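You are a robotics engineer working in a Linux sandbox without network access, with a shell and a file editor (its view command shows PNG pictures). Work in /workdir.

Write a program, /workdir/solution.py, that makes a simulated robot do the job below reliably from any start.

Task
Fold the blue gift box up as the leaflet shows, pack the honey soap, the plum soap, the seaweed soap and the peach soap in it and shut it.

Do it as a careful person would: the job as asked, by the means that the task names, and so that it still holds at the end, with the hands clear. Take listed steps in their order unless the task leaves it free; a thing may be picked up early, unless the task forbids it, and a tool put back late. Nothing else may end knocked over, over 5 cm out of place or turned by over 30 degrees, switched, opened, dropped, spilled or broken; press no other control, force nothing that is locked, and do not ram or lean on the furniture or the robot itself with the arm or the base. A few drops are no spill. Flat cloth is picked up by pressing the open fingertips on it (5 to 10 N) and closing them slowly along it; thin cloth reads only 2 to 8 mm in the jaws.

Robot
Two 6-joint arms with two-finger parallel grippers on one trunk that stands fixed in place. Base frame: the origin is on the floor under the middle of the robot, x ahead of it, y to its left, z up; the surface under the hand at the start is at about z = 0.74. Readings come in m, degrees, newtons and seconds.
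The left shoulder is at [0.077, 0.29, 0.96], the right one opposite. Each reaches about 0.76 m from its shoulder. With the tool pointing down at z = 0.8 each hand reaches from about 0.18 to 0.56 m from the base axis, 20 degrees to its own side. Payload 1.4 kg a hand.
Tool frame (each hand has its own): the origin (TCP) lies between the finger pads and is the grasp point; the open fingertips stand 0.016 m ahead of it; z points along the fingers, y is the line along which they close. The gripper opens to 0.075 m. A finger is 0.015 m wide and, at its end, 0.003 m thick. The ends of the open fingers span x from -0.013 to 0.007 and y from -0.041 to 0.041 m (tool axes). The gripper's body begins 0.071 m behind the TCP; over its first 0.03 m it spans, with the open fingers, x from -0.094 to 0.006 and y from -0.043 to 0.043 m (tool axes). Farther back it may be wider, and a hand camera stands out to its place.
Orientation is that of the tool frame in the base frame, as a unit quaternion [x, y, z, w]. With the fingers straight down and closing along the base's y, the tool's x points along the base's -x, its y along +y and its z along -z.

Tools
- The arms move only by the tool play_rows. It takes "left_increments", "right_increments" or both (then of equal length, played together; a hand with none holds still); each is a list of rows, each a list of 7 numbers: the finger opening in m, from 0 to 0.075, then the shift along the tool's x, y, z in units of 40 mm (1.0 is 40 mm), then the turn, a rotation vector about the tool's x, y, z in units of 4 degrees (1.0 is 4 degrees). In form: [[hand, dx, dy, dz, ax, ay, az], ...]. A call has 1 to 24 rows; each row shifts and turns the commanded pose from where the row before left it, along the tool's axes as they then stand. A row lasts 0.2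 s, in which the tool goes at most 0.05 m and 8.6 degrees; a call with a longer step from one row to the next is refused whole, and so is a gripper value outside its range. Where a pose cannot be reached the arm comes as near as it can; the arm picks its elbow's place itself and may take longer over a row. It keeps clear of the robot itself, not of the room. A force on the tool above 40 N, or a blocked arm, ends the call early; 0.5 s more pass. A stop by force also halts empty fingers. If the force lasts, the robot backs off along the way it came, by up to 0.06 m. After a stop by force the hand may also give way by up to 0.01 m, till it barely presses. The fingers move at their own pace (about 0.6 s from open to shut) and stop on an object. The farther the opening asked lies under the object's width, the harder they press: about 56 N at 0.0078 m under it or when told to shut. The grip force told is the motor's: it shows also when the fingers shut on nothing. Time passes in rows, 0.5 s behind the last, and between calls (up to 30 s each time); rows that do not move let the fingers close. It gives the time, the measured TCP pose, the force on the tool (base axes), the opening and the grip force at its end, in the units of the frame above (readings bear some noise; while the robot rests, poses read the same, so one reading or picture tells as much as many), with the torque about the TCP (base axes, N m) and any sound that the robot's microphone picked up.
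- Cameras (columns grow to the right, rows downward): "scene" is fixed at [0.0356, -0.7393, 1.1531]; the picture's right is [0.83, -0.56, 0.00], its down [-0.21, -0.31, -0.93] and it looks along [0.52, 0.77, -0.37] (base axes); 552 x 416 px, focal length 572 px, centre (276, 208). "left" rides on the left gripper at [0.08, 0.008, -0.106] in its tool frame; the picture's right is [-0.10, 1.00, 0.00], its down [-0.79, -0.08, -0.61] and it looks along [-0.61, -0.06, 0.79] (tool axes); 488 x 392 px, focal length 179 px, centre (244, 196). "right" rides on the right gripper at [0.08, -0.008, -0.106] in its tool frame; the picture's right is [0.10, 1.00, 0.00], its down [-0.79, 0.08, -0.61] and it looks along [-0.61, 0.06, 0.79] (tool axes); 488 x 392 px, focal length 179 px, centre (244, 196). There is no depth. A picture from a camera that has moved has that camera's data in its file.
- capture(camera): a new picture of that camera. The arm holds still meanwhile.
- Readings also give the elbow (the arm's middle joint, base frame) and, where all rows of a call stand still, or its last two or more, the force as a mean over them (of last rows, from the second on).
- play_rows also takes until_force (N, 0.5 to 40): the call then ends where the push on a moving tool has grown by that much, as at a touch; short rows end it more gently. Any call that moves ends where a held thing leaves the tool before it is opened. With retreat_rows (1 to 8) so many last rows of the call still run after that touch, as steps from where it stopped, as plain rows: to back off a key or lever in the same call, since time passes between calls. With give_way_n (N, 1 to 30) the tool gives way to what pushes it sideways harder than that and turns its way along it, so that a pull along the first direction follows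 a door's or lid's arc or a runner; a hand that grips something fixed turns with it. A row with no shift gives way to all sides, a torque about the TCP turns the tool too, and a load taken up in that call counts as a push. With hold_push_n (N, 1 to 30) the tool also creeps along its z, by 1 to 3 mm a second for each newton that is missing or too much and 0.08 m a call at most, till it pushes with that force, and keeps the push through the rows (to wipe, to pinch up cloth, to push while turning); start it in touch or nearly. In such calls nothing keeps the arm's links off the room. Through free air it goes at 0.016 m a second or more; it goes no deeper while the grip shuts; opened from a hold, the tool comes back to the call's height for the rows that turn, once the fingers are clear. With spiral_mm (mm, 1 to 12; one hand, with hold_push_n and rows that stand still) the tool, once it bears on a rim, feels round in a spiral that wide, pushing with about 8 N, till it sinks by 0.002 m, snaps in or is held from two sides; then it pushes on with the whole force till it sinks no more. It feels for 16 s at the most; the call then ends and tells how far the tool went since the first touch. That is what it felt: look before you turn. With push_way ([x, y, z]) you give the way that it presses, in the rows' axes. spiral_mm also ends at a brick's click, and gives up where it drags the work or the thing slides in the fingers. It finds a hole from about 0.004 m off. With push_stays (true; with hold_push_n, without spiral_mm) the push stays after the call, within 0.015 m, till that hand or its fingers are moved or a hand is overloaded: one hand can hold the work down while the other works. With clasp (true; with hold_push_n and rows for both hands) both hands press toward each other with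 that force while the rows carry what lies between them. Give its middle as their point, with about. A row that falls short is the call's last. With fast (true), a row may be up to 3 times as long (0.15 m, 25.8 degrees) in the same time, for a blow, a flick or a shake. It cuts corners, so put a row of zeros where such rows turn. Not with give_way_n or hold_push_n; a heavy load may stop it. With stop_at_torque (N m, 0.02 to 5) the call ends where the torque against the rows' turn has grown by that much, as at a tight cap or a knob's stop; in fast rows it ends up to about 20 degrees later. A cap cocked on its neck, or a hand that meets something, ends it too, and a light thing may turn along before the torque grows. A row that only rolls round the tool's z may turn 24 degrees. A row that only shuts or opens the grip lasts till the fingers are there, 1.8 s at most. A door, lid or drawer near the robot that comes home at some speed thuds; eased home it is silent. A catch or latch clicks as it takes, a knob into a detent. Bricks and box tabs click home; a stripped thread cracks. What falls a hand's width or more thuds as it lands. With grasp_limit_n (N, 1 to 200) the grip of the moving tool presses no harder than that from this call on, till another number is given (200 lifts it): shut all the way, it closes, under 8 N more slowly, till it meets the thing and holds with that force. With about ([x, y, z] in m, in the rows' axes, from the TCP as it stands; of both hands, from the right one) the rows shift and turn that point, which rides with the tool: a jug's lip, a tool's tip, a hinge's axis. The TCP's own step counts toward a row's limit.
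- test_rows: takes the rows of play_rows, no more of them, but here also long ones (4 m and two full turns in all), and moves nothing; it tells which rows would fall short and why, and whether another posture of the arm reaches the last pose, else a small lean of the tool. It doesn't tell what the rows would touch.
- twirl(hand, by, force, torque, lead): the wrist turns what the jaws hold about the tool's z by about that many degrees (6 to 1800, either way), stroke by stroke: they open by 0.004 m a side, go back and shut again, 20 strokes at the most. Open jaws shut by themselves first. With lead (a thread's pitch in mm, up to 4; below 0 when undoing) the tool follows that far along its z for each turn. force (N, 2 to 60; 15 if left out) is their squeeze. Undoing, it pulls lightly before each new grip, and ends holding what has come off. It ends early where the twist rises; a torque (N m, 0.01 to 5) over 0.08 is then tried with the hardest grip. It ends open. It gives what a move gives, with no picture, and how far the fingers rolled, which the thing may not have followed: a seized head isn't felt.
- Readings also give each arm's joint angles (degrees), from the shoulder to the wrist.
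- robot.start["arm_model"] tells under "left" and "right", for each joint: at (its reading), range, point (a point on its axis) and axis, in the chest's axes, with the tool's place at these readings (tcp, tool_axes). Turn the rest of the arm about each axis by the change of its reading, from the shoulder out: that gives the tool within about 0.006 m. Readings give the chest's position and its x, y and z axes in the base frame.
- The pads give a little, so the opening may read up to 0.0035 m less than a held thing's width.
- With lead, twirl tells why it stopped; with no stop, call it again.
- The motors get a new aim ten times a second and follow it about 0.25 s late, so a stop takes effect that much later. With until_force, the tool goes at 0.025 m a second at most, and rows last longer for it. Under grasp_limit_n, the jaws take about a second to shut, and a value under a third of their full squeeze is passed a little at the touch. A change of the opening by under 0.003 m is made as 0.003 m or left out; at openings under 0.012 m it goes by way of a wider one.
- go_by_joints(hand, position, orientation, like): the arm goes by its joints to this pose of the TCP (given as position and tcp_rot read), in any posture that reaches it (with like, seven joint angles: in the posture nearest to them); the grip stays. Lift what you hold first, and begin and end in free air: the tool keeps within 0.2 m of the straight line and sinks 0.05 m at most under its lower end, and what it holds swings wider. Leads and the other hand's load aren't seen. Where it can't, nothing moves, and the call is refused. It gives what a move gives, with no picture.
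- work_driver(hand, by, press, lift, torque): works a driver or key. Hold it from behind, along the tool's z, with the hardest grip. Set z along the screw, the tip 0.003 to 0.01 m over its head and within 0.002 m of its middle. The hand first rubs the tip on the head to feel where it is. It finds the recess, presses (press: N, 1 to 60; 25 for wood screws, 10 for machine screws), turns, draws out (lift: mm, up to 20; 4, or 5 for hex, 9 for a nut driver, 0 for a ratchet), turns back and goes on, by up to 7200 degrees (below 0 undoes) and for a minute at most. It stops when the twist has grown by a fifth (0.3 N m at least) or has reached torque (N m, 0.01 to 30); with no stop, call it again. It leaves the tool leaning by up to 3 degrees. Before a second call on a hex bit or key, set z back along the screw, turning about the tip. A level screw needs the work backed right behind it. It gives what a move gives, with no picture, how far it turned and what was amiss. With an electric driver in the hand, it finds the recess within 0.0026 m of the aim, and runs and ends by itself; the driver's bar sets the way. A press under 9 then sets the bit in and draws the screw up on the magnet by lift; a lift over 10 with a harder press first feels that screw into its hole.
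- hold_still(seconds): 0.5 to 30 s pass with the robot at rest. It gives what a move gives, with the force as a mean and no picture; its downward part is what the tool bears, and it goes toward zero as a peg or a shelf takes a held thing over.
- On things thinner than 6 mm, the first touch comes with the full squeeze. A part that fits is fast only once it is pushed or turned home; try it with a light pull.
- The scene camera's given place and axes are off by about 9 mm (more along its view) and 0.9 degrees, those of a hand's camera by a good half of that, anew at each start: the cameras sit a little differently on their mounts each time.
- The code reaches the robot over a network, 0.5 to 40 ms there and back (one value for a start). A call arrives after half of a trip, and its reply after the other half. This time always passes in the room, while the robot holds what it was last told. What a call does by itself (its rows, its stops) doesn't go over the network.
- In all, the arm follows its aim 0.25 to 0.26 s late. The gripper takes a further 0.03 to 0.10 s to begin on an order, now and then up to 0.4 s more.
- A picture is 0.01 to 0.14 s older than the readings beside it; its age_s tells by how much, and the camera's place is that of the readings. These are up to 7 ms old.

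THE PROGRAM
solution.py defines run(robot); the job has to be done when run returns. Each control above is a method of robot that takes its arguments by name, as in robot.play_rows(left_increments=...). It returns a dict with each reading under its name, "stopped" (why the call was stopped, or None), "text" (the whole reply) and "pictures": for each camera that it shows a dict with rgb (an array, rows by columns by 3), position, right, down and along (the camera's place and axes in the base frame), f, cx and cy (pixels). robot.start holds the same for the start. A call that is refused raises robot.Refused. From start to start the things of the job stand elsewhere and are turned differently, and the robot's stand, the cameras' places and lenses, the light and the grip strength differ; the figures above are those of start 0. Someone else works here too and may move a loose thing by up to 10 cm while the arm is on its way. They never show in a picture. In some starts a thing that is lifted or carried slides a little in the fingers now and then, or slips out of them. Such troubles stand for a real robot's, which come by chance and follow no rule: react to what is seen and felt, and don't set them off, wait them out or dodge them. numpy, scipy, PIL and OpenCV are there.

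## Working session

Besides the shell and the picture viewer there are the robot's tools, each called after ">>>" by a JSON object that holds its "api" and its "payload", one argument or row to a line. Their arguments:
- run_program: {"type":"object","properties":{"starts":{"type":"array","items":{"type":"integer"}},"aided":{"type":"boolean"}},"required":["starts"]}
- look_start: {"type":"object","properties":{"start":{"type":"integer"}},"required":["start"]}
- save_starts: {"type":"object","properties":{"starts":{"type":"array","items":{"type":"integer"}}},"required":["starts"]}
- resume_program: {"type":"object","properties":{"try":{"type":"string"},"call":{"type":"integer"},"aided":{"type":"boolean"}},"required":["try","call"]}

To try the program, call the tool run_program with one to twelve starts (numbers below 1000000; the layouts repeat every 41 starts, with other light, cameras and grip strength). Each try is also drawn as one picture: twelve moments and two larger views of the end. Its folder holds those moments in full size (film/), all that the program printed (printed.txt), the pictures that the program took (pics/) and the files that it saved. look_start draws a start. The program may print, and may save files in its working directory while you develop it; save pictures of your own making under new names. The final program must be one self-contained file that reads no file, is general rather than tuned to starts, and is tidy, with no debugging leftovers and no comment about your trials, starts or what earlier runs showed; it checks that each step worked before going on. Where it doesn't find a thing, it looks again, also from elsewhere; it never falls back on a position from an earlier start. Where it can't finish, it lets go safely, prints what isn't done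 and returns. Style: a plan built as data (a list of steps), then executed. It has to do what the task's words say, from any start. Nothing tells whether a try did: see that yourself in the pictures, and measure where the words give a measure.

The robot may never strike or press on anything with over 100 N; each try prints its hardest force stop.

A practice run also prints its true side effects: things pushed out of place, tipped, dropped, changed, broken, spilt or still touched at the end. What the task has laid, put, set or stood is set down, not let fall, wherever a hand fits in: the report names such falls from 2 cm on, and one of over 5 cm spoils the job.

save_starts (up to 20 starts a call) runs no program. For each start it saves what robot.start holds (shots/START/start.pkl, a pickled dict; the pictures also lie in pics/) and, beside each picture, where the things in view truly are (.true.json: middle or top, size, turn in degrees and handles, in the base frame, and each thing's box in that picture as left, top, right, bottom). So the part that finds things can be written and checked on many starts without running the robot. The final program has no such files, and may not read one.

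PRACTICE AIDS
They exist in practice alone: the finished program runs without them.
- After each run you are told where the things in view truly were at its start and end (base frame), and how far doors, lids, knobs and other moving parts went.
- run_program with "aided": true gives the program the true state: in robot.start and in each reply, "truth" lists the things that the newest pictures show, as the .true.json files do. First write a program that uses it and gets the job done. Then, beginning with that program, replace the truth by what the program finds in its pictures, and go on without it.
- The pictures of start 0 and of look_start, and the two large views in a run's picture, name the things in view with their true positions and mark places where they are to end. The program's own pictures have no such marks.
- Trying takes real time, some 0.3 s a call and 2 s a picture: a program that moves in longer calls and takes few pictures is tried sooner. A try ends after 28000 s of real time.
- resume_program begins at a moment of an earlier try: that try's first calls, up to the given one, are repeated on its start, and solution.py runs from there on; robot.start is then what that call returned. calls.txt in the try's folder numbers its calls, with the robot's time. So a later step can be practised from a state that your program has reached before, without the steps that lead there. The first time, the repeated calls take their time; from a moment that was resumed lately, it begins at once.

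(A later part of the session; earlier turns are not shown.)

>>> {"api": "run_program", "payload": {
  "starts": [3,6,7,11,13,14,15,16,17,18],
  "aided": true
}}

```text
start 3: the program ran to its end; ended at 832 s after 548 calls; force stops 0; side effects: none; picture: runs/097_start3/film.png
truly, at the start (base frame, m): blue gift box middle [0.497, 0.105, 0.75], turned 138.0 degrees; honey soap middle [0.555, 0.445, 0.758], turned -54.0 degrees; blue gift box inside top [0.494, 0.102, 0.751], turned 138.0 degrees; plum soap middle [0.405, -0.303, 0.758], turned 145.0 degrees; seaweed soap middle [0.363, 0.346, 0.758], turned 154.0 degrees; peach soap middle [0.565, -0.228, 0.758], turned -94.0 degrees; blue gift box tuck flap middle [0.329, -0.083, 0.75], turned to 0.0 degrees (shut 90.0, open 0.0); blue gift box right inner wall middle [0.355, 0.232, 0.75], turned to -0.0 degrees (shut 90.0, open 0.0); blue gift box right wall top middle [0.379, 0.211, 0.75], turned to -0.0 degrees (shut 90.0, open 0.0); blue gift box right outer wall middle [0.403, 0.189, 0.75], turned to 0.0 degrees (shut 90.0, open 0.0); blue gift box lid middle [0.383, -0.022, 0.75], turned to 0.0 degrees (shut 90.0, open 0.0); blue gift box right back ear middle [0.353, 0.121, 0.75], turned to 0.0 degrees (shut 90.0, open 0.0); blue gift box right front ear middle [0.465, 0.247, 0.75], turned to -0.0 degrees (shut 90.0, open 0.0); blue gift box left lid wing middle [0.464, -0.097, 0.75], turned to 0.0 degrees (shut 90.0, open 0.0); blue gift box right lid wing middle [0.3, 0.05, 0.75], turned to 0.0 degrees (shut 90.0, open 0.0); blue gift box back wall middle [0.44, 0.041, 0.75], turned to -0.0 degrees (shut 90.0, open 0.0)
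truly, at the end (base frame, m): blue gift box right wall top middle [0.392, -0.097, 0.81], turned to 90.1 degrees (shut 90.0, open 0.0); blue gift box left wall top middle [0.381, 0.091, 0.81], turned to 86.7 degrees (shut 90.0, open 0.0); blue gift box right outer wall middle [0.392, -0.099, 0.78], turned to 89.6 degrees (shut 90.0, open 0.0); blue gift box right lid wing middle [0.392, -0.091, 0.785], turned to 89.0 degrees (shut 90.0, open 0.0); blue gift box right inner wall middle [0.392, -0.094, 0.781], turned to 89.2 degrees (shut 90.0, open 0.0); blue gift box left outer wall middle [0.381, 0.093, 0.78], turned to 89.6 degrees (shut 90.0, open 0.0); blue gift box left lid wing middle [0.381, 0.085, 0.785], turned to 89.4 degrees (shut 90.0, open 0.0); blue gift box left inner wall middle [0.381, 0.088, 0.781], turned to 92.6 degrees (shut 90.0, open 0.0); gift box work board middle [0.478, 0.09, 0.744], turned -90.0 degrees; blue gift box lid middle [0.387, -0.003, 0.808], turned to 91.5 degrees (shut 90.0, open 0.0); blue gift box tuck flap middle [0.333, -0.006, 0.779], turned to 88.0 degrees (shut 90.0, open 0.0); blue gift box front wall middle [0.33, -0.006, 0.78], turned to 89.3 degrees (shut 90.0, open 0.0); gift box leaflet middle [0.839, 0.186, 0.873], turned -92.0 degrees; soap cake work board middle [0.603, 0.09, 0.567], turned -90.0 degrees
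truly, parts that move: blue gift box tuck flap turns from 90 (shut) to 0 (open) degrees: 0 at the start, -1.3 to 114.5 on the way, 88 at the end; blue gift box right inner wall turns from 90 (shut) to 0 (open) degrees: -0 at the start, -0 to 128.9 on the way, 89.2 at the end; blue gift box right wall top turns from 90 (shut) to 0 (open) degrees: -0 at the start, -0.3 to 91.2 on the way, 90.1 at the end; blue gift box right outer wall turns from 90 (shut) to 0 (open) degrees: 0 at the start, 0 to 90.5 on the way, 89.6 at the end; blue gift box lid turns from 90 (shut) to 0 (open) degrees: 0 at the start, -18.2 to 91.5 on the way, 91.5 at the end; blue gift box right back ear turns from 90 (shut) to 0 (open) degrees: 0 at the start, -1.4 to 172 on the way, 89.5 at the end; blue gift box right front ear turns from 90 (shut) to 0 (open) degrees: -0 at the start, -77.9 to 172 on the way, 89.5 at the end; blue gift box left lid wing turns from 90 (shut) to 0 (open) degrees: 0 at the start, 0 to 172 on the way, 89.4 at the end

start 6: the program ran to its end; ended at 846 s after 571 calls; force stops 2, the hardest at 40 N; side effects: none; picture: runs/097_start6/film.png
truly, at the start (base frame, m): blue gift box middle [0.542, 0.102, 0.75], turned 91.0 degrees; honey soap middle [0.372, 0.481, 0.758], turned -152.0 degrees; blue gift box inside top [0.538, 0.102, 0.751], turned 91.0 degrees; plum soap middle [0.366, -0.282, 0.758], turned 74.0 degrees; seaweed soap middle [0.569, 0.394, 0.758], turned 0.0 degrees; peach soap middle [0.511, -0.234, 0.758], turned -65.0 degrees; blue gift box right lid wing middle [0.368, 0.209, 0.75], turned to 0.0 degrees (shut 90.0, open 0.0); blue gift box left lid wing middle [0.371, -0.011, 0.75], turned to 0.0 degrees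 (shut 90.0, open 0.0); blue gift box tuck flap middle [0.289, 0.098, 0.75], turned to 0.0 degrees (shut 90.0, open 0.0); blue gift box right back ear middle [0.456, 0.219, 0.75], turned to 0.0 degrees (shut 90.0, open 0.0); blue gift box lid middle [0.371, 0.099, 0.75], turned to 0.0 degrees (shut 90.0, open 0.0); blue gift box left back ear middle [0.459, -0.017, 0.75], turned to 0.0 degrees (shut 90.0, open 0.0); blue gift box back wall middle [0.456, 0.101, 0.75], turned to -0.0 degrees (shut 90.0, open 0.0); gift box work board middle [0.478, 0.09, 0.744], turned -90.0 degrees; blue gift box right outer wall middle [0.54, 0.228, 0.75], turned to 0.0 degrees (shut 90.0, open 0.0); blue gift box right wall top middle [0.539, 0.26, 0.75], turned to -0.0 degrees (shut 90.0, open 0.0)
truly, at the end (base frame, m): blue gift box left wall top middle [0.388, 0.106, 0.81], turned to 95.0 degrees (shut 90.0, open 0.0); blue gift box left outer wall middle [0.388, 0.108, 0.78], turned to 89.6 degrees (shut 90.0, open 0.0); blue gift box left lid wing middle [0.388, 0.1, 0.785], turned to 89.0 degrees (shut 90.0, open 0.0); blue gift box left inner wall middle [0.388, 0.103, 0.78], turned to 84.3 degrees (shut 90.0, open 0.0); blue gift box right wall top middle [0.38, -0.081, 0.81], turned to 86.5 degrees (shut 90.0, open 0.0); blue gift box right outer wall middle [0.38, -0.084, 0.78], turned to 89.6 degrees (shut 90.0, open 0.0); blue gift box right lid wing middle [0.381, -0.076, 0.785], turned to 89.0 degrees (shut 90.0, open 0.0); blue gift box right inner wall middle [0.381, -0.079, 0.781], turned to 92.8 degrees (shut 90.0, open 0.0); gift box work board middle [0.478, 0.09, 0.744], turned -90.0 degrees; blue gift box lid middle [0.385, 0.012, 0.808], turned to 91.5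 degrees (shut 90.0, open 0.0); blue gift box back wall middle [0.44, 0.01, 0.78], turned to 90.7 degrees (shut 90.0, open 0.0); blue gift box tuck flap middle [0.33, 0.015, 0.779], turned to 88.0 degrees (shut 90.0, open 0.0); blue gift box front wall middle [0.328, 0.015, 0.78], turned to 89.4 degrees (shut 90.0, open 0.0)
truly, parts that move: blue gift box right lid wing turns from 90 (shut) to 0 (open) degrees: 0 at the start, -70 to 172 on the way, 89 at the end; blue gift box left lid wing turns from 90 (shut) to 0 (open) degrees: 0 at the start, 0 to 172 on the way, 89 at the end; blue gift box tuck flap turns from 90 (shut) to 0 (open) degrees: 0 at the start, -1.3 to 114.1 on the way, 88 at the end; blue gift box right back ear turns from 90 (shut) to 0 (open) degrees: 0 at the start, 0 to 172 on the way, 89.5 at the end; blue gift box lid turns from 90 (shut) to 0 (open) degrees: 0 at the start, -14.1 to 91.5 on the way, 91.5 at the end; blue gift box left back ear turns from 90 (shut) to 0 (open) degrees: 0 at the start, 0 to 172 on the way, 89.5 at the end; blue gift box back wall turns from 90 (shut) to 0 (open) degrees: -0 at the start, -0.1 to 115.9 on the way, 90.7 at the end; blue gift box right outer wall turns from 90 (shut) to 0 (open) degrees: 0 at the start, 0 to 90.5 on the way, 89.6 at the end

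start 7: the program ran to its end; ended at 811 s after 552 calls; force stops 0; side effects: none; picture: runs/097_start7/film.png
truly, at the start (base frame, m): blue gift box middle [0.526, 0.008, 0.75], turned 104.0 degrees; honey soap middle [0.308, 0.359, 0.758], turned -173.0 degrees; blue gift box inside top [0.522, 0.007, 0.751], turned 104.0 degrees; plum soap middle [0.324, -0.335, 0.758], turned -4.0 degrees; seaweed soap middle [0.498, 0.348, 0.758], turned -55.0 degrees; peach soap middle [0.51, -0.378, 0.758], turned -81.0 degrees; blue gift box right lid wing middle [0.332, 0.073, 0.75], turned to 0.0 degrees (shut 90.0, open 0.0); blue gift box left lid wing middle [0.386, -0.141, 0.75], turned to 0.0 degrees (shut 90.0, open 0.0); blue gift box tuck flap middle [0.281, -0.053, 0.75], turned to 0.0 degrees (shut 90.0, open 0.0); blue gift box lid middle [0.36, -0.033, 0.75], turned to 0.0 degrees (shut 90.0, open 0.0); blue gift box right back ear middle [0.415, 0.102, 0.75], turned to 0.0 degrees (shut 90.0, open 0.0); blue gift box left back ear middle [0.473, -0.127, 0.75], turned to 0.0 degrees (shut 90.0, open 0.0); blue gift box right inner wall middle [0.48, 0.193, 0.75], turned to -0.0 degrees (shut 90.0, open 0.0); blue gift box back wall middle [0.442, -0.013, 0.75], turned to -0.0 degrees (shut 90.0, open 0.0); blue gift box right wall top middle [0.487, 0.162, 0.75], turned to -0.0 degrees (shut 90.0, open 0.0); blue gift box right outer wall middle [0.495, 0.13, 0.75], turned to 0.0 degrees (shut 90.0, open 0.0)
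truly, at the end (base frame, m): blue gift box left wall top middle [0.389, 0.092, 0.81], turned to 90.2 degrees (shut 90.0, open 0.0); blue gift box right wall top middle [0.388, -0.095, 0.81], turned to 93.8 degrees (shut 90.0, open 0.0); blue gift box left outer wall middle [0.389, 0.095, 0.78], turned to 89.6 degrees (shut 90.0, open 0.0); blue gift box right outer wall middle [0.388, -0.097, 0.78], turned to 89.6 degrees (shut 90.0, open 0.0); blue gift box left lid wing middle [0.389, 0.087, 0.785], turned to 89.0 degrees (shut 90.0, open 0.0); blue gift box left inner wall middle [0.389, 0.09, 0.781], turned to 89.1 degrees (shut 90.0, open 0.0); blue gift box right lid wing middle [0.388, -0.089, 0.785], turned to 89.0 degrees (shut 90.0, open 0.0); blue gift box right inner wall middle [0.388, -0.092, 0.78], turned to 85.5 degrees (shut 90.0, open 0.0); blue gift box lid middle [0.389, -0.001, 0.808], turned to 91.5 degrees (shut 90.0, open 0.0); blue gift box back wall middle [0.444, -0.002, 0.78], turned to 90.7 degrees (shut 90.0, open 0.0); blue gift box tuck flap middle [0.334, -0.001, 0.779], turned to 88.0 degrees (shut 90.0, open 0.0); gift box work board middle [0.478, -0.01, 0.744], turned -90.0 degrees; blue gift box front wall middle [0.332, -0.001, 0.78], turned to 89.3 degrees (shut 90.0, open 0.0); gift box leaflet middle [0.828, 0.097, 0.873], turned -93.0 degrees
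truly, parts that move: blue gift box right lid wing turns from 90 (shut) to 0 (open) degrees: 0 at the start, -68.8 to 172 on the way, 89 at the end; blue gift box left lid wing turns from 90 (shut) to 0 (open) degrees: 0 at the start, 0 to 172 on the way, 89 at the end; blue gift box tuck flap turns from 90 (shut) to 0 (open) degrees: 0 at the start, -1.3 to 111.1 on the way, 88 at the end; blue gift box lid turns from 90 (shut) to 0 (open) degrees: 0 at the start, -17.5 to 91.5 on the way, 91.5 at the end; blue gift box right back ear turns from 90 (shut) to 0 (open) degrees: 0 at the start, -1.4 to 172 on the way, 89.5 at the end; blue gift box left back ear turns from 90 (shut) to 0 (open) degrees: 0 at the start, -1.4 to 172 on the way, 89.5 at the end; blue gift box right inner wall turns from 90 (shut) to 0 (open) degrees: -0 at the start, -0 to 127.6 on the way, 85.5 at the end; blue gift box back wall turns from 90 (shut) to 0 (open) degrees: -0 at the start, -0.1 to 138.1 on the way, 90.7 at the end

start 11: the program ran to its end; ended at 791 s after 513 calls; force stops 1, the hardest at 40 N; side effects: none; picture: runs/097_start11/film.png
truly, at the start (base frame, m): blue gift box middle [0.535, 0.091, 0.75], turned 31.0 degrees; honey soap middle [0.34, 0.463, 0.758], turned 38.0 degrees; blue gift box inside top [0.533, 0.095, 0.751], turned 31.0 degrees; plum soap middle [0.565, -0.121, 0.758], turned -82.0 degrees; seaweed soap middle [0.503, 0.539, 0.758], turned -9.0 degrees; peach soap middle [0.61, -0.192, 0.758], turned 87.0 degrees; blue gift box left lid wing middle [0.353, 0.184, 0.75], turned to 0.0 degrees (shut 90.0, open 0.0); blue gift box tuck flap middle [0.407, 0.309, 0.75], turned to 0.0 degrees (shut 90.0, open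 0.0); blue gift box lid middle [0.448, 0.238, 0.75], turned to 0.0 degrees (shut 90.0, open 0.0); blue gift box left back ear middle [0.39, 0.104, 0.75], turned to 0.0 degrees (shut 90.0, open 0.0); blue gift box back wall middle [0.491, 0.165, 0.75], turned to -0.0 degrees (shut 90.0, open 0.0); blue gift box right lid wing middle [0.542, 0.296, 0.75], turned to 0.0 degrees (shut 90.0, open 0.0); gift box work board middle [0.528, 0.14, 0.744], turned -90.0 degrees; blue gift box left outer wall middle [0.426, 0.027, 0.75], turned to 0.0 degrees (shut 90.0, open 0.0); blue gift box left wall top middle [0.399, 0.011, 0.75], turned to -0.0 degrees (shut 90.0, open 0.0); blue gift box left inner wall middle [0.371, -0.005, 0.75], turned to -0.0 degrees (shut 90.0, open 0.0)
truly, at the end (base frame, m): blue gift box left wall top middle [0.376, 0.096, 0.81], turned to 95.3 degrees (shut 90.0, open 0.0); blue gift box right wall top middle [0.371, -0.092, 0.81], turned to 89.5 degrees (shut 90.0, open 0.0); blue gift box left outer wall middle [0.376, 0.098, 0.78], turned to 89.6 degrees (shut 90.0, open 0.0); blue gift box left lid wing middle [0.375, 0.09, 0.785], turned to 89.0 degrees (shut 90.0, open 0.0); blue gift box right outer wall middle [0.371, -0.094, 0.78], turned to 89.6 degrees (shut 90.0, open 0.0); blue gift box left inner wall middle [0.376, 0.093, 0.78], turned to 84.0 degrees (shut 90.0, open 0.0); blue gift box right lid wing middle [0.371, -0.086, 0.785], turned to 89.0 degrees (shut 90.0, open 0.0); blue gift box right inner wall middle [0.371, -0.089, 0.781], turned to 89.8 degrees (shut 90.0, open 0.0); gift box work board middle [0.528, 0.14, 0.744], turned -90.0 degrees; blue gift box lid middle [0.374, 0.002, 0.808], turned to 91.5 degrees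 (shut 90.0, open 0.0); blue gift box tuck flap middle [0.319, 0.003, 0.779], turned to 88.0 degrees (shut 90.0, open 0.0); blue gift box front wall middle [0.317, 0.003, 0.78], turned to 89.4 degrees (shut 90.0, open 0.0)
truly, parts that move: blue gift box left lid wing turns from 90 (shut) to 0 (open) degrees: 0 at the start, 0 to 172 on the way, 89 at the end; blue gift box tuck flap turns from 90 (shut) to 0 (open) degrees: 0 at the start, -1.3 to 120.5 on the way, 88 at the end; blue gift box lid turns from 90 (shut) to 0 (open) degrees: 0 at the start, -18.2 to 91.5 on the way, 91.5 at the end; blue gift box left back ear turns from 90 (shut) to 0 (open) degrees: 0 at the start, 0 to 172 on the way, 89.5 at the end; blue gift box back wall turns from 90 (shut) to 0 (open) degrees: -0 at the start, -0.1 to 135.1 on the way, 90.7 at the end; blue gift box right lid wing turns from 90 (shut) to 0 (open) degrees: 0 at the start, -65.7 to 172 on the way, 89 at the end; blue gift box left outer wall turns from 90 (shut) to 0 (open) degrees: 0 at the start, 0 to 90.5 on the way, 89.6 at the end; blue gift box left wall top turns from 90 (shut) to 0 (open) degrees: -0 at the start, -0.3 to 96.5 on the way, 95.3 at the end

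start 13: the program ran to its end; ended at 873 s after 567 calls; force stops 0; side effects: none; picture: runs/097_start13/film.png
truly, at the start (base frame, m): blue gift box middle [0.444, 0.04, 0.75], turned -90.0 degrees; honey soap middle [0.345, 0.276, 0.758], turned -93.0 degrees; blue gift box inside top [0.448, 0.04, 0.751], turned -90.0 degrees; plum soap middle [0.372, -0.298, 0.758], turned -63.0 degrees; seaweed soap middle [0.548, 0.267, 0.758], turned -67.0 degrees; peach soap middle [0.571, -0.275, 0.758], turned -142.0 degrees; blue gift box right front ear middle [0.36, -0.078, 0.75], turned to -0.0 degrees (shut 90.0, open 0.0); blue gift box right wall top middle [0.444, -0.118, 0.75], turned to -0.0 degrees (shut 90.0, open 0.0); blue gift box right outer wall middle [0.444, -0.086, 0.75], turned to 0.0 degrees (shut 90.0, open 0.0); blue gift box right inner wall middle [0.444, -0.15, 0.75], turned to -0.0 degrees (shut 90.0, open 0.0); blue gift box front wall middle [0.358, 0.04, 0.75], turned to 0.0 degrees (shut 90.0, open 0.0); blue gift box left front ear middle [0.36, 0.158, 0.75], turned to -0.0 degrees (shut 90.0, open 0.0); blue gift box left outer wall middle [0.444, 0.166, 0.75], turned to 0.0 degrees (shut 90.0, open 0.0); blue gift box right back ear middle [0.528, -0.078, 0.75], turned to 0.0 degrees (shut 90.0, open 0.0); blue gift box left wall top middle [0.444, 0.198, 0.75], turned to -0.0 degrees (shut 90.0, open 0.0); blue gift box left inner wall middle [0.444, 0.23, 0.75], turned to -0.0 degrees (shut 90.0, open 0.0)
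truly, at the end (base frame, m): blue gift box left wall top middle [0.389, 0.095, 0.81], turned to 95.5 degrees (shut 90.0, open 0.0); blue gift box right wall top middle [0.384, -0.093, 0.81], turned to 88.2 degrees (shut 90.0, open 0.0); blue gift box left outer wall middle [0.389, 0.097, 0.78], turned to 89.6 degrees (shut 90.0, open 0.0); blue gift box right outer wall middle [0.384, -0.095, 0.78], turned to 89.6 degrees (shut 90.0, open 0.0); blue gift box left lid wing middle [0.388, 0.088, 0.785], turned to 92.2 degrees (shut 90.0, open 0.0); blue gift box left inner wall middle [0.389, 0.092, 0.78], turned to 83.8 degrees (shut 90.0, open 0.0); blue gift box right lid wing middle [0.384, -0.087, 0.785], turned to 89.0 degrees (shut 90.0, open 0.0); blue gift box right inner wall middle [0.384, -0.09, 0.781], turned to 91.1 degrees (shut 90.0, open 0.0); blue gift box lid middle [0.387, 0.001, 0.808], turned to 91.5 degrees (shut 90.0, open 0.0); blue gift box back wall middle [0.442, 0.0, 0.78], turned to 90.7 degrees (shut 90.0, open 0.0); gift box work board middle [0.528, 0.04, 0.744], turned -90.0 degrees; blue gift box tuck flap middle [0.332, 0.003, 0.779], turned to 88.0 degrees (shut 90.0, open 0.0); blue gift box front wall middle [0.33, 0.003, 0.78], turned to 89.3 degrees (shut 90.0, open 0.0)
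truly, parts that move: blue gift box right front ear turns from 90 (shut) to 0 (open) degrees: -0 at the start, -77.4 to 172 on the way, 89.5 at the end; blue gift box right wall top turns from 90 (shut) to 0 (open) degrees: -0 at the start, -0.4 to 89.2 on the way, 88.2 at the end; blue gift box right outer wall turns from 90 (shut) to 0 (open) degrees: 0 at the start, 0 to 90.5 on the way, 89.6 at the end; blue gift box right inner wall turns from 90 (shut) to 0 (open) degrees: -0 at the start, -0 to 130.6 on the way, 91.1 at the end; blue gift box front wall turns from 90 (shut) to 0 (open) degrees: 0 at the start, 0 to 165.1 on the way, 89.3 at the end; blue gift box left front ear turns from 90 (shut) to 0 (open) degrees: -0 at the start, -77.4 to 172 on the way, 89.5 at the end; blue gift box left outer wall turns from 90 (shut) to 0 (open) degrees: 0 at the start, 0 to 90.5 on the way, 89.6 at the end; blue gift box right back ear turns from 90 (shut) to 0 (open) degrees: 0 at the start, -3.4 to 172 on the way, 89.5 at the end

start 14: the program ran to its end; ended at 872 s after 625 calls; force stops 0; side effects: none; picture: runs/097_start14/film.png
truly, at the start (base frame, m): blue gift box middle [0.464, -0.066, 0.75], turned 51.0 degrees; honey soap middle [0.351, 0.384, 0.758], turned 30.0 degrees; blue gift box inside top [0.461, -0.063, 0.751], turned 51.0 degrees; plum soap middle [0.471, -0.295, 0.758], turned 81.0 degrees; seaweed soap middle [0.514, 0.209, 0.758], turned 110.0 degrees; peach soap middle [0.26, -0.347, 0.758], turned -91.0 degrees; blue gift box left inner wall middle [0.345, -0.214, 0.75], turned to -0.0 degrees (shut 90.0, open 0.0); blue gift box left wall top middle [0.365, -0.19, 0.75], turned to -0.0 degrees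 (shut 90.0, open 0.0); blue gift box left outer wall middle [0.385, -0.164, 0.75], turned to 0.0 degrees (shut 90.0, open 0.0); blue gift box left back ear middle [0.324, -0.105, 0.75], turned to 0.0 degrees (shut 90.0, open 0.0); blue gift box left front ear middle [0.456, -0.211, 0.75], turned to -0.0 degrees (shut 90.0, open 0.0); blue gift box tuck flap middle [0.267, 0.092, 0.75], turned to 0.0 degrees (shut 90.0, open 0.0); blue gift box lid middle [0.331, 0.041, 0.75], turned to 0.0 degrees (shut 90.0, open 0.0); blue gift box left lid wing middle [0.261, -0.044, 0.75], turned to 0.0 degrees (shut 90.0, open 0.0); blue gift box back wall middle [0.397, -0.012, 0.75], turned to -0.0 degrees (shut 90.0, open 0.0); blue gift box front wall middle [0.531, -0.12, 0.75], turned to 0.0 degrees (shut 90.0, open 0.0)
truly, at the end (base frame, m): blue gift box right wall top middle [0.393, -0.102, 0.81], turned to 87.4 degrees (shut 90.0, open 0.0); blue gift box right outer wall middle [0.393, -0.105, 0.78], turned to 89.6 degrees (shut 90.0, open 0.0); blue gift box right lid wing middle [0.392, -0.096, 0.785], turned to 89.7 degrees (shut 90.0, open 0.0); blue gift box right inner wall middle [0.393, -0.1, 0.781], turned to 91.9 degrees (shut 90.0, open 0.0); blue gift box left wall top middle [0.376, 0.084, 0.81], turned to 88.5 degrees (shut 90.0, open 0.0); blue gift box left outer wall middle [0.376, 0.087, 0.78], turned to 89.6 degrees (shut 90.0, open 0.0); blue gift box left lid wing middle [0.377, 0.079, 0.785], turned to 89.0 degrees (shut 90.0, open 0.0); blue gift box left inner wall middle [0.377, 0.082, 0.781], turned to 90.8 degrees (shut 90.0, open 0.0); blue gift box lid middle [0.385, -0.009, 0.808], turned to 91.5 degrees (shut 90.0, open 0.0); blue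 gift box tuck flap middle [0.331, -0.014, 0.779], turned to 88.0 degrees (shut 90.0, open 0.0); blue gift box front wall middle [0.329, -0.014, 0.78], turned to 89.3 degrees (shut 90.0, open 0.0); gift box work board middle [0.428, -0.01, 0.744], turned -90.0 degrees; gift box leaflet middle [0.789, 0.024, 0.873], turned -95.0 degrees
truly, parts that move: blue gift box left inner wall turns from 90 (shut) to 0 (open) degrees: -0 at the start, -0 to 132 on the way, 90.8 at the end; blue gift box left wall top turns from 90 (shut) to 0 (open) degrees: -0 at the start, -0.3 to 90.6 on the way, 88.5 at the end; blue gift box left outer wall turns from 90 (shut) to 0 (open) degrees: 0 at the start, 0 to 90.5 on the way, 89.6 at the end; blue gift box left back ear turns from 90 (shut) to 0 (open) degrees: 0 at the start, -1.1 to 169.2 on the way, 89.5 at the end; blue gift box left front ear turns from 90 (shut) to 0 (open) degrees: -0 at the start, -78.3 to 172 on the way, 89.5 at the end; blue gift box tuck flap turns from 90 (shut) to 0 (open) degrees: 0 at the start, -0.6 to 121.6 on the way, 88 at the end; blue gift box lid turns from 90 (shut) to 0 (open) degrees: 0 at the start, -20.1 to 91.5 on the way, 91.5 at the end; blue gift box left lid wing turns from 90 (shut) to 0 (open) degrees: 0 at the start, -0.5 to 172 on the way, 89 at the end

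start 15: the program ran to its end; ended at 801 s after 506 calls; force stops 2, the hardest at 40 N; side effects: none; picture: runs/097_start15/film.png
truly, at the start (base frame, m): blue gift box middle [0.344, -0.06, 0.75], turned -90.0 degrees; honey soap middle [0.409, 0.201, 0.758], turned 102.0 degrees; blue gift box inside top [0.348, -0.06, 0.751], turned -90.0 degrees; plum soap middle [0.44, -0.326, 0.758], turned -158.0 degrees; seaweed soap middle [0.385, 0.31, 0.758], turned 104.0 degrees; peach soap middle [0.419, -0.425, 0.758], turned -175.0 degrees; blue gift box left front ear middle [0.26, 0.058, 0.75], turned to -0.0 degrees (shut 90.0, open 0.0); blue gift box left outer wall middle [0.344, 0.066, 0.75], turned to 0.0 degrees (shut 90.0, open 0.0); blue gift box left wall top middle [0.344, 0.098, 0.75], turned to -0.0 degrees (shut 90.0, open 0.0); blue gift box front wall middle [0.258, -0.06, 0.75], turned to 0.0 degrees (shut 90.0, open 0.0); blue gift box left inner wall middle [0.344, 0.13, 0.75], turned to -0.0 degrees (shut 90.0, open 0.0); blue gift box right front ear middle [0.26, -0.178, 0.75], turned to -0.0 degrees (shut 90.0, open 0.0); blue gift box right outer wall middle [0.344, -0.186, 0.75], turned to 0.0 degrees (shut 90.0, open 0.0); blue gift box right wall top middle [0.344, -0.218, 0.75], turned to -0.0 degrees (shut 90.0, open 0.0); blue gift box right inner wall middle [0.344, -0.25, 0.75], turned to -0.0 degrees (shut 90.0, open 0.0); blue gift box left back ear middle [0.428, 0.058, 0.75], turned to 0.0 degrees (shut 90.0, open 0.0)
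truly, at the end (base frame, m): blue gift box left wall top middle [0.394, 0.095, 0.81], turned to 87.3 degrees (shut 90.0, open 0.0); blue gift box right wall top middle [0.381, -0.092, 0.81], turned to 87.9 degrees (shut 90.0, open 0.0); blue gift box left outer wall middle [0.394, 0.097, 0.78], turned to 89.6 degrees (shut 90.0, open 0.0); blue gift box left lid wing middle [0.393, 0.089, 0.785], turned to 89.0 degrees (shut 90.0, open 0.0); blue gift box left inner wall middle [0.394, 0.092, 0.781], turned to 92.0 degrees (shut 90.0, open 0.0); blue gift box right outer wall middle [0.38, -0.095, 0.78], turned to 89.6 degrees (shut 90.0, open 0.0); blue gift box right lid wing middle [0.381, -0.086, 0.785], turned to 89.0 degrees (shut 90.0, open 0.0); blue gift box right inner wall middle [0.381, -0.089, 0.781], turned to 91.4 degrees (shut 90.0, open 0.0); gift box work board middle [0.428, -0.06, 0.744], turned -90.0 degrees; blue gift box lid middle [0.388, 0.001, 0.808], turned to 91.5 degrees (shut 90.0, open 0.0); blue gift box tuck flap middle [0.333, 0.005, 0.779], turned to 88.0 degrees (shut 90.0, open 0.0); blue gift box front wall middle [0.331, 0.005, 0.78], turned to 89.3 degrees (shut 90.0, open 0.0); gift box leaflet middle [0.788, -0.029, 0.873], turned -94.0 degrees
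truly, parts that move: blue gift box left front ear turns from 90 (shut) to 0 (open) degrees: -0 at the start, -77.9 to 172 on the way, 89.5 at the end; blue gift box left outer wall turns from 90 (shut) to 0 (open) degrees: 0 at the start, 0 to 90.5 on the way, 89.6 at the end; blue gift box left wall top turns from 90 (shut) to 0 (open) degrees: -0 at the start, -0.2 to 88.5 on the way, 87.3 at the end; blue gift box front wall turns from 90 (shut) to 0 (open) degrees: 0 at the start, 0 to 165.4 on the way, 89.3 at the end; blue gift box left inner wall turns from 90 (shut) to 0 (open) degrees: -0 at the start, -0 to 138.2 on the way, 92 at the end; blue gift box right front ear turns from 90 (shut) to 0 (open) degrees: -0 at the start, -77.9 to 172 on the way, 89.5 at the end; blue gift box right outer wall turns from 90 (shut) to 0 (open) degrees: 0 at the start, 0 to 90.6 on the way, 89.6 at the end; blue gift box right wall top turns from 90 (shut) to 0 (open) degrees: -0 at the start, -1.4 to 89 on the way, 87.9 at the end

start 16: the program ran to its end; ended at 833 s after 550 calls; force stops 1, the hardest at 40 N; side effects: none; picture: runs/097_start16/film.png
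truly, at the start (base frame, m): blue gift box middle [0.451, 0.089, 0.75], turned -151.0 degrees; honey soap middle [0.463, 0.41, 0.758], turned -83.0 degrees; blue gift box inside top [0.453, 0.085, 0.751], turned -151.0 degrees; plum soap middle [0.284, -0.217, 0.758], turned -68.0 degrees; seaweed soap middle [0.337, 0.308, 0.758], turned -139.0 degrees; peach soap middle [0.448, -0.31, 0.758], turned 106.0 degrees; blue gift box right inner wall middle [0.284, -0.002, 0.75], turned to -0.0 degrees (shut 90.0, open 0.0); blue gift box right wall top middle [0.312, 0.013, 0.75], turned to -0.0 degrees (shut 90.0, open 0.0); blue gift box right outer wall middle [0.34, 0.029, 0.75], turned to 0.0 degrees (shut 90.0, open 0.0); blue gift box front wall middle [0.41, 0.164, 0.75], turned to 0.0 degrees (shut 90.0, open 0.0); blue gift box right front ear middle [0.307, 0.107, 0.75], turned to -0.0 degrees (shut 90.0, open 0.0); blue gift box right back ear middle [0.388, -0.042, 0.75], turned to 0.0 degrees (shut 90.0, open 0.0); blue gift box right lid wing middle [0.437, -0.115, 0.75], turned to 0.0 degrees (shut 90.0, open 0.0); blue gift box left front ear middle [0.514, 0.22, 0.75], turned to -0.0 degrees (shut 90.0, open 0.0); blue gift box back wall middle [0.492, 0.013, 0.75], turned to -0.0 degrees (shut 90.0, open 0.0); gift box work board middle [0.478, 0.04, 0.744], turned -90.0 degrees
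truly, at the end (base frame, m): blue gift box left wall top middle [0.376, 0.109, 0.81], turned to 94.6 degrees (shut 90.0, open 0.0); blue gift box right wall top middle [0.362, -0.078, 0.81], turned to 89.0 degrees (shut 90.0, open 0.0); blue gift box left outer wall middle [0.376, 0.111, 0.78], turned to 89.6 degrees (shut 90.0, open 0.0); blue gift box left lid wing middle [0.374, 0.103, 0.785], turned to 89.0 degrees (shut 90.0, open 0.0); blue gift box left inner wall middle [0.375, 0.106, 0.78], turned to 84.7 degrees (shut 90.0, open 0.0); blue gift box right outer wall middle [0.361, -0.08, 0.78], turned to 89.6 degrees (shut 90.0, open 0.0); blue gift box right lid wing middle [0.361, -0.072, 0.785], turned to 89.0 degrees (shut 90.0, open 0.0); blue gift box right inner wall middle [0.362, -0.075, 0.781], turned to 90.4 degrees (shut 90.0, open 0.0); blue gift box lid middle [0.368, 0.015, 0.808], turned to 90.9 degrees (shut 90.0, open 0.0); blue gift box back wall middle [0.424, 0.011, 0.78], turned to 91.2 degrees (shut 90.0, open 0.0); gift box work board middle [0.478, 0.04, 0.744], turned -90.0 degrees; blue gift box tuck flap middle [0.314, 0.019, 0.779], turned to 88.7 degrees (shut 90.0, open 0.0); blue gift box front wall middle [0.312, 0.02, 0.78], turned to 89.2 degrees (shut 90.0, open 0.0)
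truly, parts that move: blue gift box right inner wall turns from 90 (shut) to 0 (open) degrees: -0 at the start, -0 to 129.5 on the way, 90.4 at the end; blue gift box right wall top turns from 90 (shut) to 0 (open) degrees: -0 at the start, -0.3 to 90 on the way, 89 at the end; blue gift box right outer wall turns from 90 (shut) to 0 (open) degrees: 0 at the start, 0 to 90.5 on the way, 89.6 at the end; blue gift box front wall turns from 90 (shut) to 0 (open) degrees: 0 at the start, 0 to 165.3 on the way, 89.2 at the end; blue gift box right front ear turns from 90 (shut) to 0 (open) degrees: -0 at the start, -77.8 to 172 on the way, 89.5 at the end; blue gift box right back ear turns from 90 (shut) to 0 (open) degrees: 0 at the start, -3.1 to 172 on the way, 89.5 at the end; blue gift box right lid wing turns from 90 (shut) to 0 (open) degrees: 0 at the start, -71 to 172 on the way, 89 at the end; blue gift box left front ear turns from 90 (shut) to 0 (open) degrees: -0 at the start, -77.8 to 172 on the way, 89.5 at the end

start 17: the program ran to its end; ended at 822 s after 551 calls; force stops 0; side effects: none; picture: runs/097_start17/film.png
truly, at the start (base frame, m): blue gift box middle [0.502, -0.038, 0.75], turned 20.0 degrees; honey soap middle [0.567, 0.369, 0.758], turned -115.0 degrees; blue gift box inside top [0.501, -0.034, 0.751], turned 20.0 degrees; plum soap middle [0.6, -0.207, 0.758], turned 172.0 degrees; seaweed soap middle [0.343, 0.292, 0.758], turned 86.0 degrees; peach soap middle [0.366, -0.249, 0.758], turned -121.0 degrees; blue gift box left inner wall middle [0.323, -0.103, 0.75], turned to -0.0 degrees (shut 90.0, open 0.0); blue gift box left wall top middle [0.353, -0.092, 0.75], turned to -0.0 degrees (shut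 90.0, open 0.0); blue gift box left outer wall middle [0.384, -0.081, 0.75], turned to 0.0 degrees (shut 90.0, open 0.0); blue gift box left lid wing middle [0.339, 0.086, 0.75], turned to 0.0 degrees (shut 90.0, open 0.0); blue gift box left front ear middle [0.42, -0.158, 0.75], turned to -0.0 degrees (shut 90.0, open 0.0); blue gift box tuck flap middle [0.415, 0.199, 0.75], turned to 0.0 degrees (shut 90.0, open 0.0); blue gift box left back ear middle [0.362, 0.001, 0.75], turned to 0.0 degrees (shut 90.0, open 0.0); blue gift box lid middle [0.443, 0.122, 0.75], turned to 0.0 degrees (shut 90.0, open 0.0); blue gift box back wall middle [0.472, 0.043, 0.75], turned to -0.0 degrees (shut 90.0, open 0.0); blue gift box front wall middle [0.531, -0.118, 0.75], turned to 0.0 degrees (shut 90.0, open 0.0)
truly, at the end (base frame, m): blue gift box left wall top middle [0.38, 0.086, 0.81], turned to 86.2 degrees (shut 90.0, open 0.0); blue gift box right wall top middle [0.377, -0.102, 0.81], turned to 90.3 degrees (shut 90.0, open 0.0); blue gift box left outer wall middle [0.38, 0.088, 0.78], turned to 89.6 degrees (shut 90.0, open 0.0); blue gift box left lid wing middle [0.38, 0.08, 0.785], turned to 89.0 degrees (shut 90.0, open 0.0); blue gift box left inner wall middle [0.38, 0.083, 0.781], turned to 93.1 degrees (shut 90.0, open 0.0); blue gift box right outer wall middle [0.377, -0.104, 0.78], turned to 89.6 degrees (shut 90.0, open 0.0); blue gift box right lid wing middle [0.377, -0.096, 0.785], turned to 89.0 degrees (shut 90.0, open 0.0); blue gift box right inner wall middle [0.377, -0.099, 0.78], turned to 89.0 degrees (shut 90.0, open 0.0); blue gift box lid middle [0.379, -0.008, 0.808], turned to 91.5 degrees (shut 90.0, open 0.0); blue gift box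 back wall middle [0.434, -0.009, 0.78], turned to 90.7 degrees (shut 90.0, open 0.0); blue gift box tuck flap middle [0.324, -0.007, 0.779], turned to 88.0 degrees (shut 90.0, open 0.0); blue gift box front wall middle [0.322, -0.007, 0.78], turned to 89.4 degrees (shut 90.0, open 0.0); gift box work board middle [0.528, -0.01, 0.744], turned -90.0 degrees
truly, parts that move: blue gift box left inner wall turns from 90 (shut) to 0 (open) degrees: -0 at the start, -0 to 135.7 on the way, 93.1 at the end; blue gift box left wall top turns from 90 (shut) to 0 (open) degrees: -0 at the start, -0.2 to 87.5 on the way, 86.2 at the end; blue gift box left outer wall turns from 90 (shut) to 0 (open) degrees: 0 at the start, 0 to 90.5 on the way, 89.6 at the end; blue gift box left lid wing turns from 90 (shut) to 0 (open) degrees: 0 at the start, 0 to 172 on the way, 89 at the end; blue gift box left front ear turns from 90 (shut) to 0 (open) degrees: -0 at the start, -78.4 to 172 on the way, 89.5 at the end; blue gift box tuck flap turns from 90 (shut) to 0 (open) degrees: 0 at the start, -1.3 to 114.9 on the way, 88 at the end; blue gift box left back ear turns from 90 (shut) to 0 (open) degrees: 0 at the start, -1.9 to 172 on the way, 89.5 at the end; blue gift box lid turns from 90 (shut) to 0 (open) degrees: 0 at the start, -22.4 to 91.5 on the way, 91.5 at the end

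start 18: the program ran to its end; ended at 780 s after 498 calls; force stops 1, the hardest at 40 N; side effects: none; picture: runs/097_start18/film.png
truly, at the start (base frame, m): blue gift box middle [0.394, 0.04, 0.75], turned -90.0 degrees; honey soap middle [0.407, 0.422, 0.758], turned -142.0 degrees; blue gift box inside top [0.398, 0.04, 0.751], turned -90.0 degrees; plum soap middle [0.303, -0.264, 0.758], turned 176.0 degrees; seaweed soap middle [0.523, 0.336, 0.758], turned 36.0 degrees; peach soap middle [0.548, -0.184, 0.758], turned 7.0 degrees; blue gift box left front ear middle [0.31, 0.158, 0.75], turned to -0.0 degrees (shut 90.0, open 0.0); blue gift box left outer wall middle [0.394, 0.166, 0.75], turned to 0.0 degrees (shut 90.0, open 0.0); blue gift box left wall top middle [0.394, 0.198, 0.75], turned to -0.0 degrees (shut 90.0, open 0.0); blue gift box left inner wall middle [0.394, 0.23, 0.75], turned to -0.0 degrees (shut 90.0, open 0.0); blue gift box front wall middle [0.308, 0.04, 0.75], turned to 0.0 degrees (shut 90.0, open 0.0); blue gift box right front ear middle [0.31, -0.078, 0.75], turned to -0.0 degrees (shut 90.0, open 0.0); blue gift box right outer wall middle [0.394, -0.086, 0.75], turned to 0.0 degrees (shut 90.0, open 0.0); blue gift box right wall top middle [0.394, -0.118, 0.75], turned to -0.0 degrees (shut 90.0, open 0.0); blue gift box left back ear middle [0.478, 0.158, 0.75], turned to 0.0 degrees (shut 90.0, open 0.0); blue gift box right inner wall middle [0.394, -0.15, 0.75], turned to -0.0 degrees (shut 90.0, open 0.0)
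truly, at the end (base frame, m): blue gift box right wall top middle [0.397, -0.096, 0.81], turned to 86.9 degrees (shut 90.0, open 0.0); blue gift box left wall top middle [0.394, 0.091, 0.81], turned to 87.3 degrees (shut 90.0, open 0.0); blue gift box right outer wall middle [0.397, -0.098, 0.78], turned to 89.6 degrees (shut 90.0, open 0.0); blue gift box right lid wing middle [0.396, -0.09, 0.785], turned to 89.2 degrees (shut 90.0, open 0.0); blue gift box right inner wall middle [0.396, -0.093, 0.781], turned to 92.4 degrees (shut 90.0, open 0.0); blue gift box left outer wall middle [0.394, 0.094, 0.78], turned to 89.6 degrees (shut 90.0, open 0.0); blue gift box left lid wing middle [0.394, 0.085, 0.785], turned to 89.4 degrees (shut 90.0, open 0.0); blue gift box left inner wall middle [0.394, 0.089, 0.781], turned to 92.0 degrees (shut 90.0, open 0.0); blue gift box lid middle [0.396, -0.002, 0.808], turned to 91.5 degrees (shut 90.0, open 0.0); gift box work board middle [0.478, 0.04, 0.744], turned -90.0 degrees; blue gift box tuck flap middle [0.341, -0.003, 0.779], turned to 88.0 degrees (shut 90.0, open 0.0); blue gift box front wall middle [0.339, -0.003, 0.78], turned to 89.3 degrees (shut 90.0, open 0.0); gift box leaflet middle [0.833, 0.095, 0.873], turned -93.0 degrees
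truly, parts that move: blue gift box left front ear turns from 90 (shut) to 0 (open) degrees: -0 at the start, -78 to 172 on the way, 89.5 at the end; blue gift box left outer wall turns from 90 (shut) to 0 (open) degrees: 0 at the start, 0 to 90.5 on the way, 89.6 at the end; blue gift box left wall top turns from 90 (shut) to 0 (open) degrees: -0 at the start, -0.3 to 88.6 on the way, 87.3 at the end; blue gift box left inner wall turns from 90 (shut) to 0 (open) degrees: -0 at the start, -0 to 132.2 on the way, 92 at the end; blue gift box front wall turns from 90 (shut) to 0 (open) degrees: 0 at the start, 0 to 165.4 on the way, 89.3 at the end; blue gift box right front ear turns from 90 (shut) to 0 (open) degrees: -0 at the start, -78 to 172 on the way, 89.5 at the end; blue gift box right outer wall turns from 90 (shut) to 0 (open) degrees: 0 at the start, 0 to 90.5 on the way, 89.6 at the end; blue gift box right wall top turns from 90 (shut) to 0 (open) degrees: -0 at the start, -0.2 to 88 on the way, 86.9 at the end
```

```bash
cd /workdir; dev/S 096 | grep -v '^==' | cut -c1-300 > /tmp/o; dev/S 096 | sed -E 's/^(== [^ ]*) .*( 33:.* 36:[^ ]*).*/\1\2/' | cut -c1-330
```

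```text
(no output)
```

```bash
cd /workdir; dev/S 097 | sed -E 's/^(== [^ ]*) .*( 33[x:].* 36[x:][^ ]*).*/\1\2/' | cut -c1-420
```

```text
== 097_start11 33:[-1,64,11],0.0,0 34:[,2,-62,11],0.0,0 35:[-3,22,11],1.0,0 36:[,1,-24,11],0.0,0
    7:F10/0 27:lt21/11 29:lt21/8 29:li111/133 30:327 stopped in row 5 (left hand): the force on the tool passed its limit at 40 N (the 47:T117/88 
    47:DONE all t791 #513
== 097_start13 33:[-3,65,11],0.0,0 34:[,1,-64,11],0.0,0 35:[-4,23,11],0.0,0 36:[-1,-25,11],1.0,0
    9:178 the left forearm leant on something, up to 6 N 9:179 the left forearm leant on something, up to 6 N 9:180 the left forearm leant on something, up to 5 N 9:181 the left forearm leant on something, up to 5 N 9:182 the left forearm leant on something, up to 5 N 20:rw44/56 29:lt18/8 29:li110/133 39:lw118/89 
    39:FAILED Trouble('the left wing stands at 118 degrees') [('fold_wing', 1513)] 
    39:END #476 rt=88 ri=91 lfe=90 lo=90 lt=96 li=84 lw=89 rw=-9 L=-7 T=4 [[0.389, 0.003, 0.75], -91.0, 0] 43:lt86/96 46:lt86/96 47:lt86/96 
    47:DONE all t873 #567
== 097_start14 33:[0,62,11],1.0,0 34:[,1,-67,11],0.0,0 35:[-0,19,11],3.0,0 36:[,5,-21,11],2.0,0
    9:219 the left forearm leant on something, up to 7 N 9:220 the left forearm leant on something, up to 6 N 9:221 the left forearm leant on something, up to 6 N 9:222 the left forearm leant on something, up to 5 N 9:223 the left forearm leant on something, up to 5 N 20:rw47/57 22:ri106/116 29:li108/132 47:T114/88 
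    47:DONE all t872 #625
== 097_start15 33:[-4,65,11],-1.0,0 34:[,1,-58,11],-2.0,0 35:[-4,21,11],0.0,0 36:[-1,-20,11],-2.0,0
    9:182 the left forearm leant on something, up to 6 N 9:183 the left forearm leant on something, up to 6 N 9:184 the left forearm leant on something, up to 6 N 9:185 the left forearm leant on something, up to 5 N 9:186 the left forearm leant on something, up to 5 N 27:li107/117 29:lt19/8 29:li109/132 30:318 stopped in row 8 (left hand): the force on the tool passed its limit at 40 N (the 30:322 stopped in row 8 (l
    47:DONE all t801 #506
== 097_start16 33:[-4,65,11],0.0,0 34:[-1,-66,11],0.0,0 35:[-4,23,11],1.0,0 36:[,1,-21,11],-1.0,0
    9:214 the left forearm leant on something, up to 7 N 9:215 the left forearm leant on something, up to 7 N 9:216 the left forearm leant on something, up to 4 N 9:217 the left forearm leant on something, up to 4 N 20:rw46/56 29:li108/131 30:362 stopped in row 8 (left hand): the force on the tool passed its limit at 40 N (the 43:T93/81 47:T110/89 
    47:DONE all t833 #550
== 097_start17 33:[1,62,11],1.0,0 34:[,0,-63,11],-1.0,0 35:[0,19,11],0.0,0 36:[-0,-20,11],2.0,0
    27:li108/120 29:li109/133 47:T120/88 
    47:DONE all t822 #551
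== 097_start18 33:[2,60,11],1.0,0 34:[,2,-61,11],0.0,0 35:[0,22,11],0.0,0 36:[,2,-23,11],1.0,0
    27:li108/118 29:lt18/8 29:li108/132 30:303 stopped in row 6 (left hand): the force on the tool passed its limit at 40 N (the 
    47:DONE all t780 #498
== 097_start3 33:[0,64,11],2.0,0 34:[,1,-62,11],1.0,0 35:[-1,19,11],1.0,0 36:[,1,-18,11],1.0,0
    27:li103/119 29:li104/132 47:T101/88 
    47:DONE all t832 #548
== 097_start6 33:[-1,65,11],0.0,0 34:[,2,-61,11],-1.0,0 35:[-0,21,11],2.0,0 36:[,1,-19,11],-1.0,0
    4:158 stopped in row 10 (right hand): the force on the tool passed its limit at 40 N (t 29:li110/131 30:371 stopped in row 1 (left hand): the force on the tool passed its limit at 40 N (the 41:TILT1 46:lt85/95 47:T102/88 47:lt85/95 
    47:DONE all t846 #571
== 097_start7 33:[-1,59,11],1.0,0 34:[,0,-63,11],-1.0,0 35:[-2,23,11],0.0,0 36:[,1,-20,11],0.0,0
    29:li109/132 42:T-2/8 47:T107/88 
    47:DONE all t811 #552
```

```bash
cd /workdir; grep -h -B2 -A2 "passed its limit" runs/097_start{6,11,15,18}/log.txt | cut -c1-125 | grep -v "L#\|STEP"; dev/S 097 | grep "^==" | sed -E 's/ (3[x:][^ ]*)?.*( 4[x:].* 11[x:][^ ]*).*( 24[x:][^ ]*).*( 30[x:][^ ]*).*/ \1\2\3\4/' | cut -c1-200; grep -c "m#.*seat_side" runs/097*/log.txt | sed 's/.*start//; s/.log.txt//' | paste -s; grep -c "L#.*\(slide\|drag\)" runs/097*/log.txt | sed 's/.*start//; s/.log.txt//' | paste -s; grep -A1 "STEP 3[27] " runs/097*/log.txt | grep -c hold_front
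```

```text
  m#156 stroke_edge:1084 r [   0 -239   44] e[ 0  3 -3] F[0 0 2] g0.0/0.0 
  m#157 stroke_edge:1075 r [   0 -236   12] e[1 2 0] F[0 0 0] g0.0/0.0 
   NOTE 158 stopped in row 10 (right hand): the force on the tool passed its limit at 40 N (the readings are from after the s
  m#159 stroke_edge:1076 r [   0 -221    0] e[-8  9  0] F[ 0  4 -4] g0.0/0.0 
  m#160 stroke_edge:1079 r [   0 -184   55] e[-5 12  1] F[0 0 1] g0.0/0.1 
--
  m#369 seat_side:1364 l [-26  94  64] e[-9  3 -6] F[  2   2 -22] g13.3/9.8 
  m#370 seat_side:1364 l [-26  94  64] e[-10   2  -6] F[  2   2 -22] g13.5/14.4 
   NOTE 371 stopped in row 1 (left hand): the force on the tool passed its limit at 40 N (the readings are from after the sto
  m#372 seat_side:1364 l [-26  94  64] e[-8 -1 -7] F[  1   2 -20] g13.7/16.2 
  m#373 seat_side:1364 l [-26  94  64] e[-9  1 -7] F[  0   1 -20] g12.7/9.9 
--
  m#325 seat_side:1364 l [-26  94  64] e[-8  5 -5] F[  0   1 -23] g13.7/10.0 
  m#326 seat_side:1364 l [-26  94  64] e[-8  4 -5] F[  0   1 -22] g13.7/13.6 
   NOTE 327 stopped in row 5 (left hand): the force on the tool passed its limit at 40 N (the readings are from after the sto
  m#328 seat_side:1364 l [-26  94  64] e[-6  1 -6] F[  0   2 -21] g14.0/16.1 
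  m#329 seat_side:1364 l [-26  94  64] e[-7  3 -7] F[  0   1 -21] g12.2/7.7 
--
  m#316 seat_side:1356 l [-26  93  64] e[-14  -2  -3] F[  6  -5 -29] g33.9/0.0 
  m#317 seat_side:1357 l [-26  93  69] e[-5  1 -3] F[ 2  0 -1] g5.6/25.9 
   NOTE 318 stopped in row 8 (left hand): the force on the tool passed its limit at 40 N (the readings are from after the sto
  m#319 seat_side:1362 l [-26  93  64] e[-8  6 -6] F[  1   0 -23] g11.5/0.1 
  m#320 seat_side:1364 l [-26  93  64] e[-7  2 -5] F[  1   1 -22] g13.0/7.4 
  m#321 seat_side:1364 l [-26  93  64] e[-7  2 -5] F[  1   1 -22] g13.6/11.4 
   NOTE 322 stopped in row 8 (left hand): the force on the tool passed its limit at 40 N (the readings are from after the sto
  m#323 seat_side:1364 l [-26  93  64] e[-6 -2 -6] F[  1   2 -20] g13.4/10.5 
   NOTE 324 heard: click, click
--
  m#301 seat_side:1364 l [-26  94  64] e[-10   1  -6] F[  2   1 -23] g13.6/9.3 
  m#302 seat_side:1364 l [-26  94  64] e[-10   0  -6] F[  3   1 -23] g13.3/10.7 
   NOTE 303 stopped in row 6 (left hand): the force on the tool passed its limit at 40 N (the readings are from after the sto
   NOTE 304 heard: click, click
  m#304 seat_side:1364 l [-26  94  64] e[-6 -9 -7] F[  1   3 -19] g13.6/8.3 
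==  4:ri30 5:li24 6:rw37 7:B19,L5,rw38 8x2:F43 9:B55,L-9,F50,rw38 11:F90,lfe-39,rfe-43,B55 24:cc 30:cc
==  4:ri27 5:li26 6:rw41 7:B19,L3,rw39 8x2:F42 9:B69,L-13,F42,rw39 10x3: 11:F90,lfe-36,rfe-38,B69 24:cc 30:cc
==  4:ri31 5:li23 6:rw40 7:B19,L4,rw40 8x2:F41 9:B65,L-9,F41,rw40 10x12: 11:F90,lfe-39,rfe-37,B65 24:cc 30:cc
==  4:ri25 5:li28 6:rw41 7:B19,L2,rw41 8x2:F42 9:B67,L-13,F42,rw41 11:F89,lfe-35,rfe-37,B67 24:cc 30:cc
==  4:ri28 5:li23 6:rw41 7:B21,L1,rw40 8x2:F41 9:B67,L-12,F41,rw41 10x2: 11:F89,lfe-37,rfe-37,B66 24:cc 30:cc
==  4:ri24 5:li28 6:rw39 7:B20,L2,rw37 8x2:F42 9:B59,L-14,F43,rw38 11:F90,lfe-43,rfe-38,B60 24:cc 30:cc
==  4:ri28 5:li29 6:rw42 7:B21,L2,rw41 8x2:F41 9:B57,L-13,F43,rw42 11:F91,lfe-37,rfe-37,B56 24:cc 30:cc
==  4:ri29 5:li23 6:rw40 7:B21,L2,rw39 8x2:F43 9:B58,L-15,F42,rw40 11:F89,lfe-38,rfe-36,B57 24:cc 30:cc
==  4:ri22 5:li28 6:rw41 7:B20,L2,rw41 8x2:F42 9:B56,L-11,F43,rw41 11:F90,lfe-36,rfe-38,B55 24:cc 30:cc
==  4:ri28 5:li25 6:rw43 7:B20,L1,rw43 8x2:F42 9:B59,L-15,F42,rw43 10x2: 11:F90,lfe-36,rfe-39,B59 24:cc 30:cc
11:16	13:17	14:15	15:16	16:18	17:14	18:16	3:17	6:17	7:12
11:10	13:5	14:28	15:3	16:9	17:9	18:2	3:12	6:16	7:16
5
```

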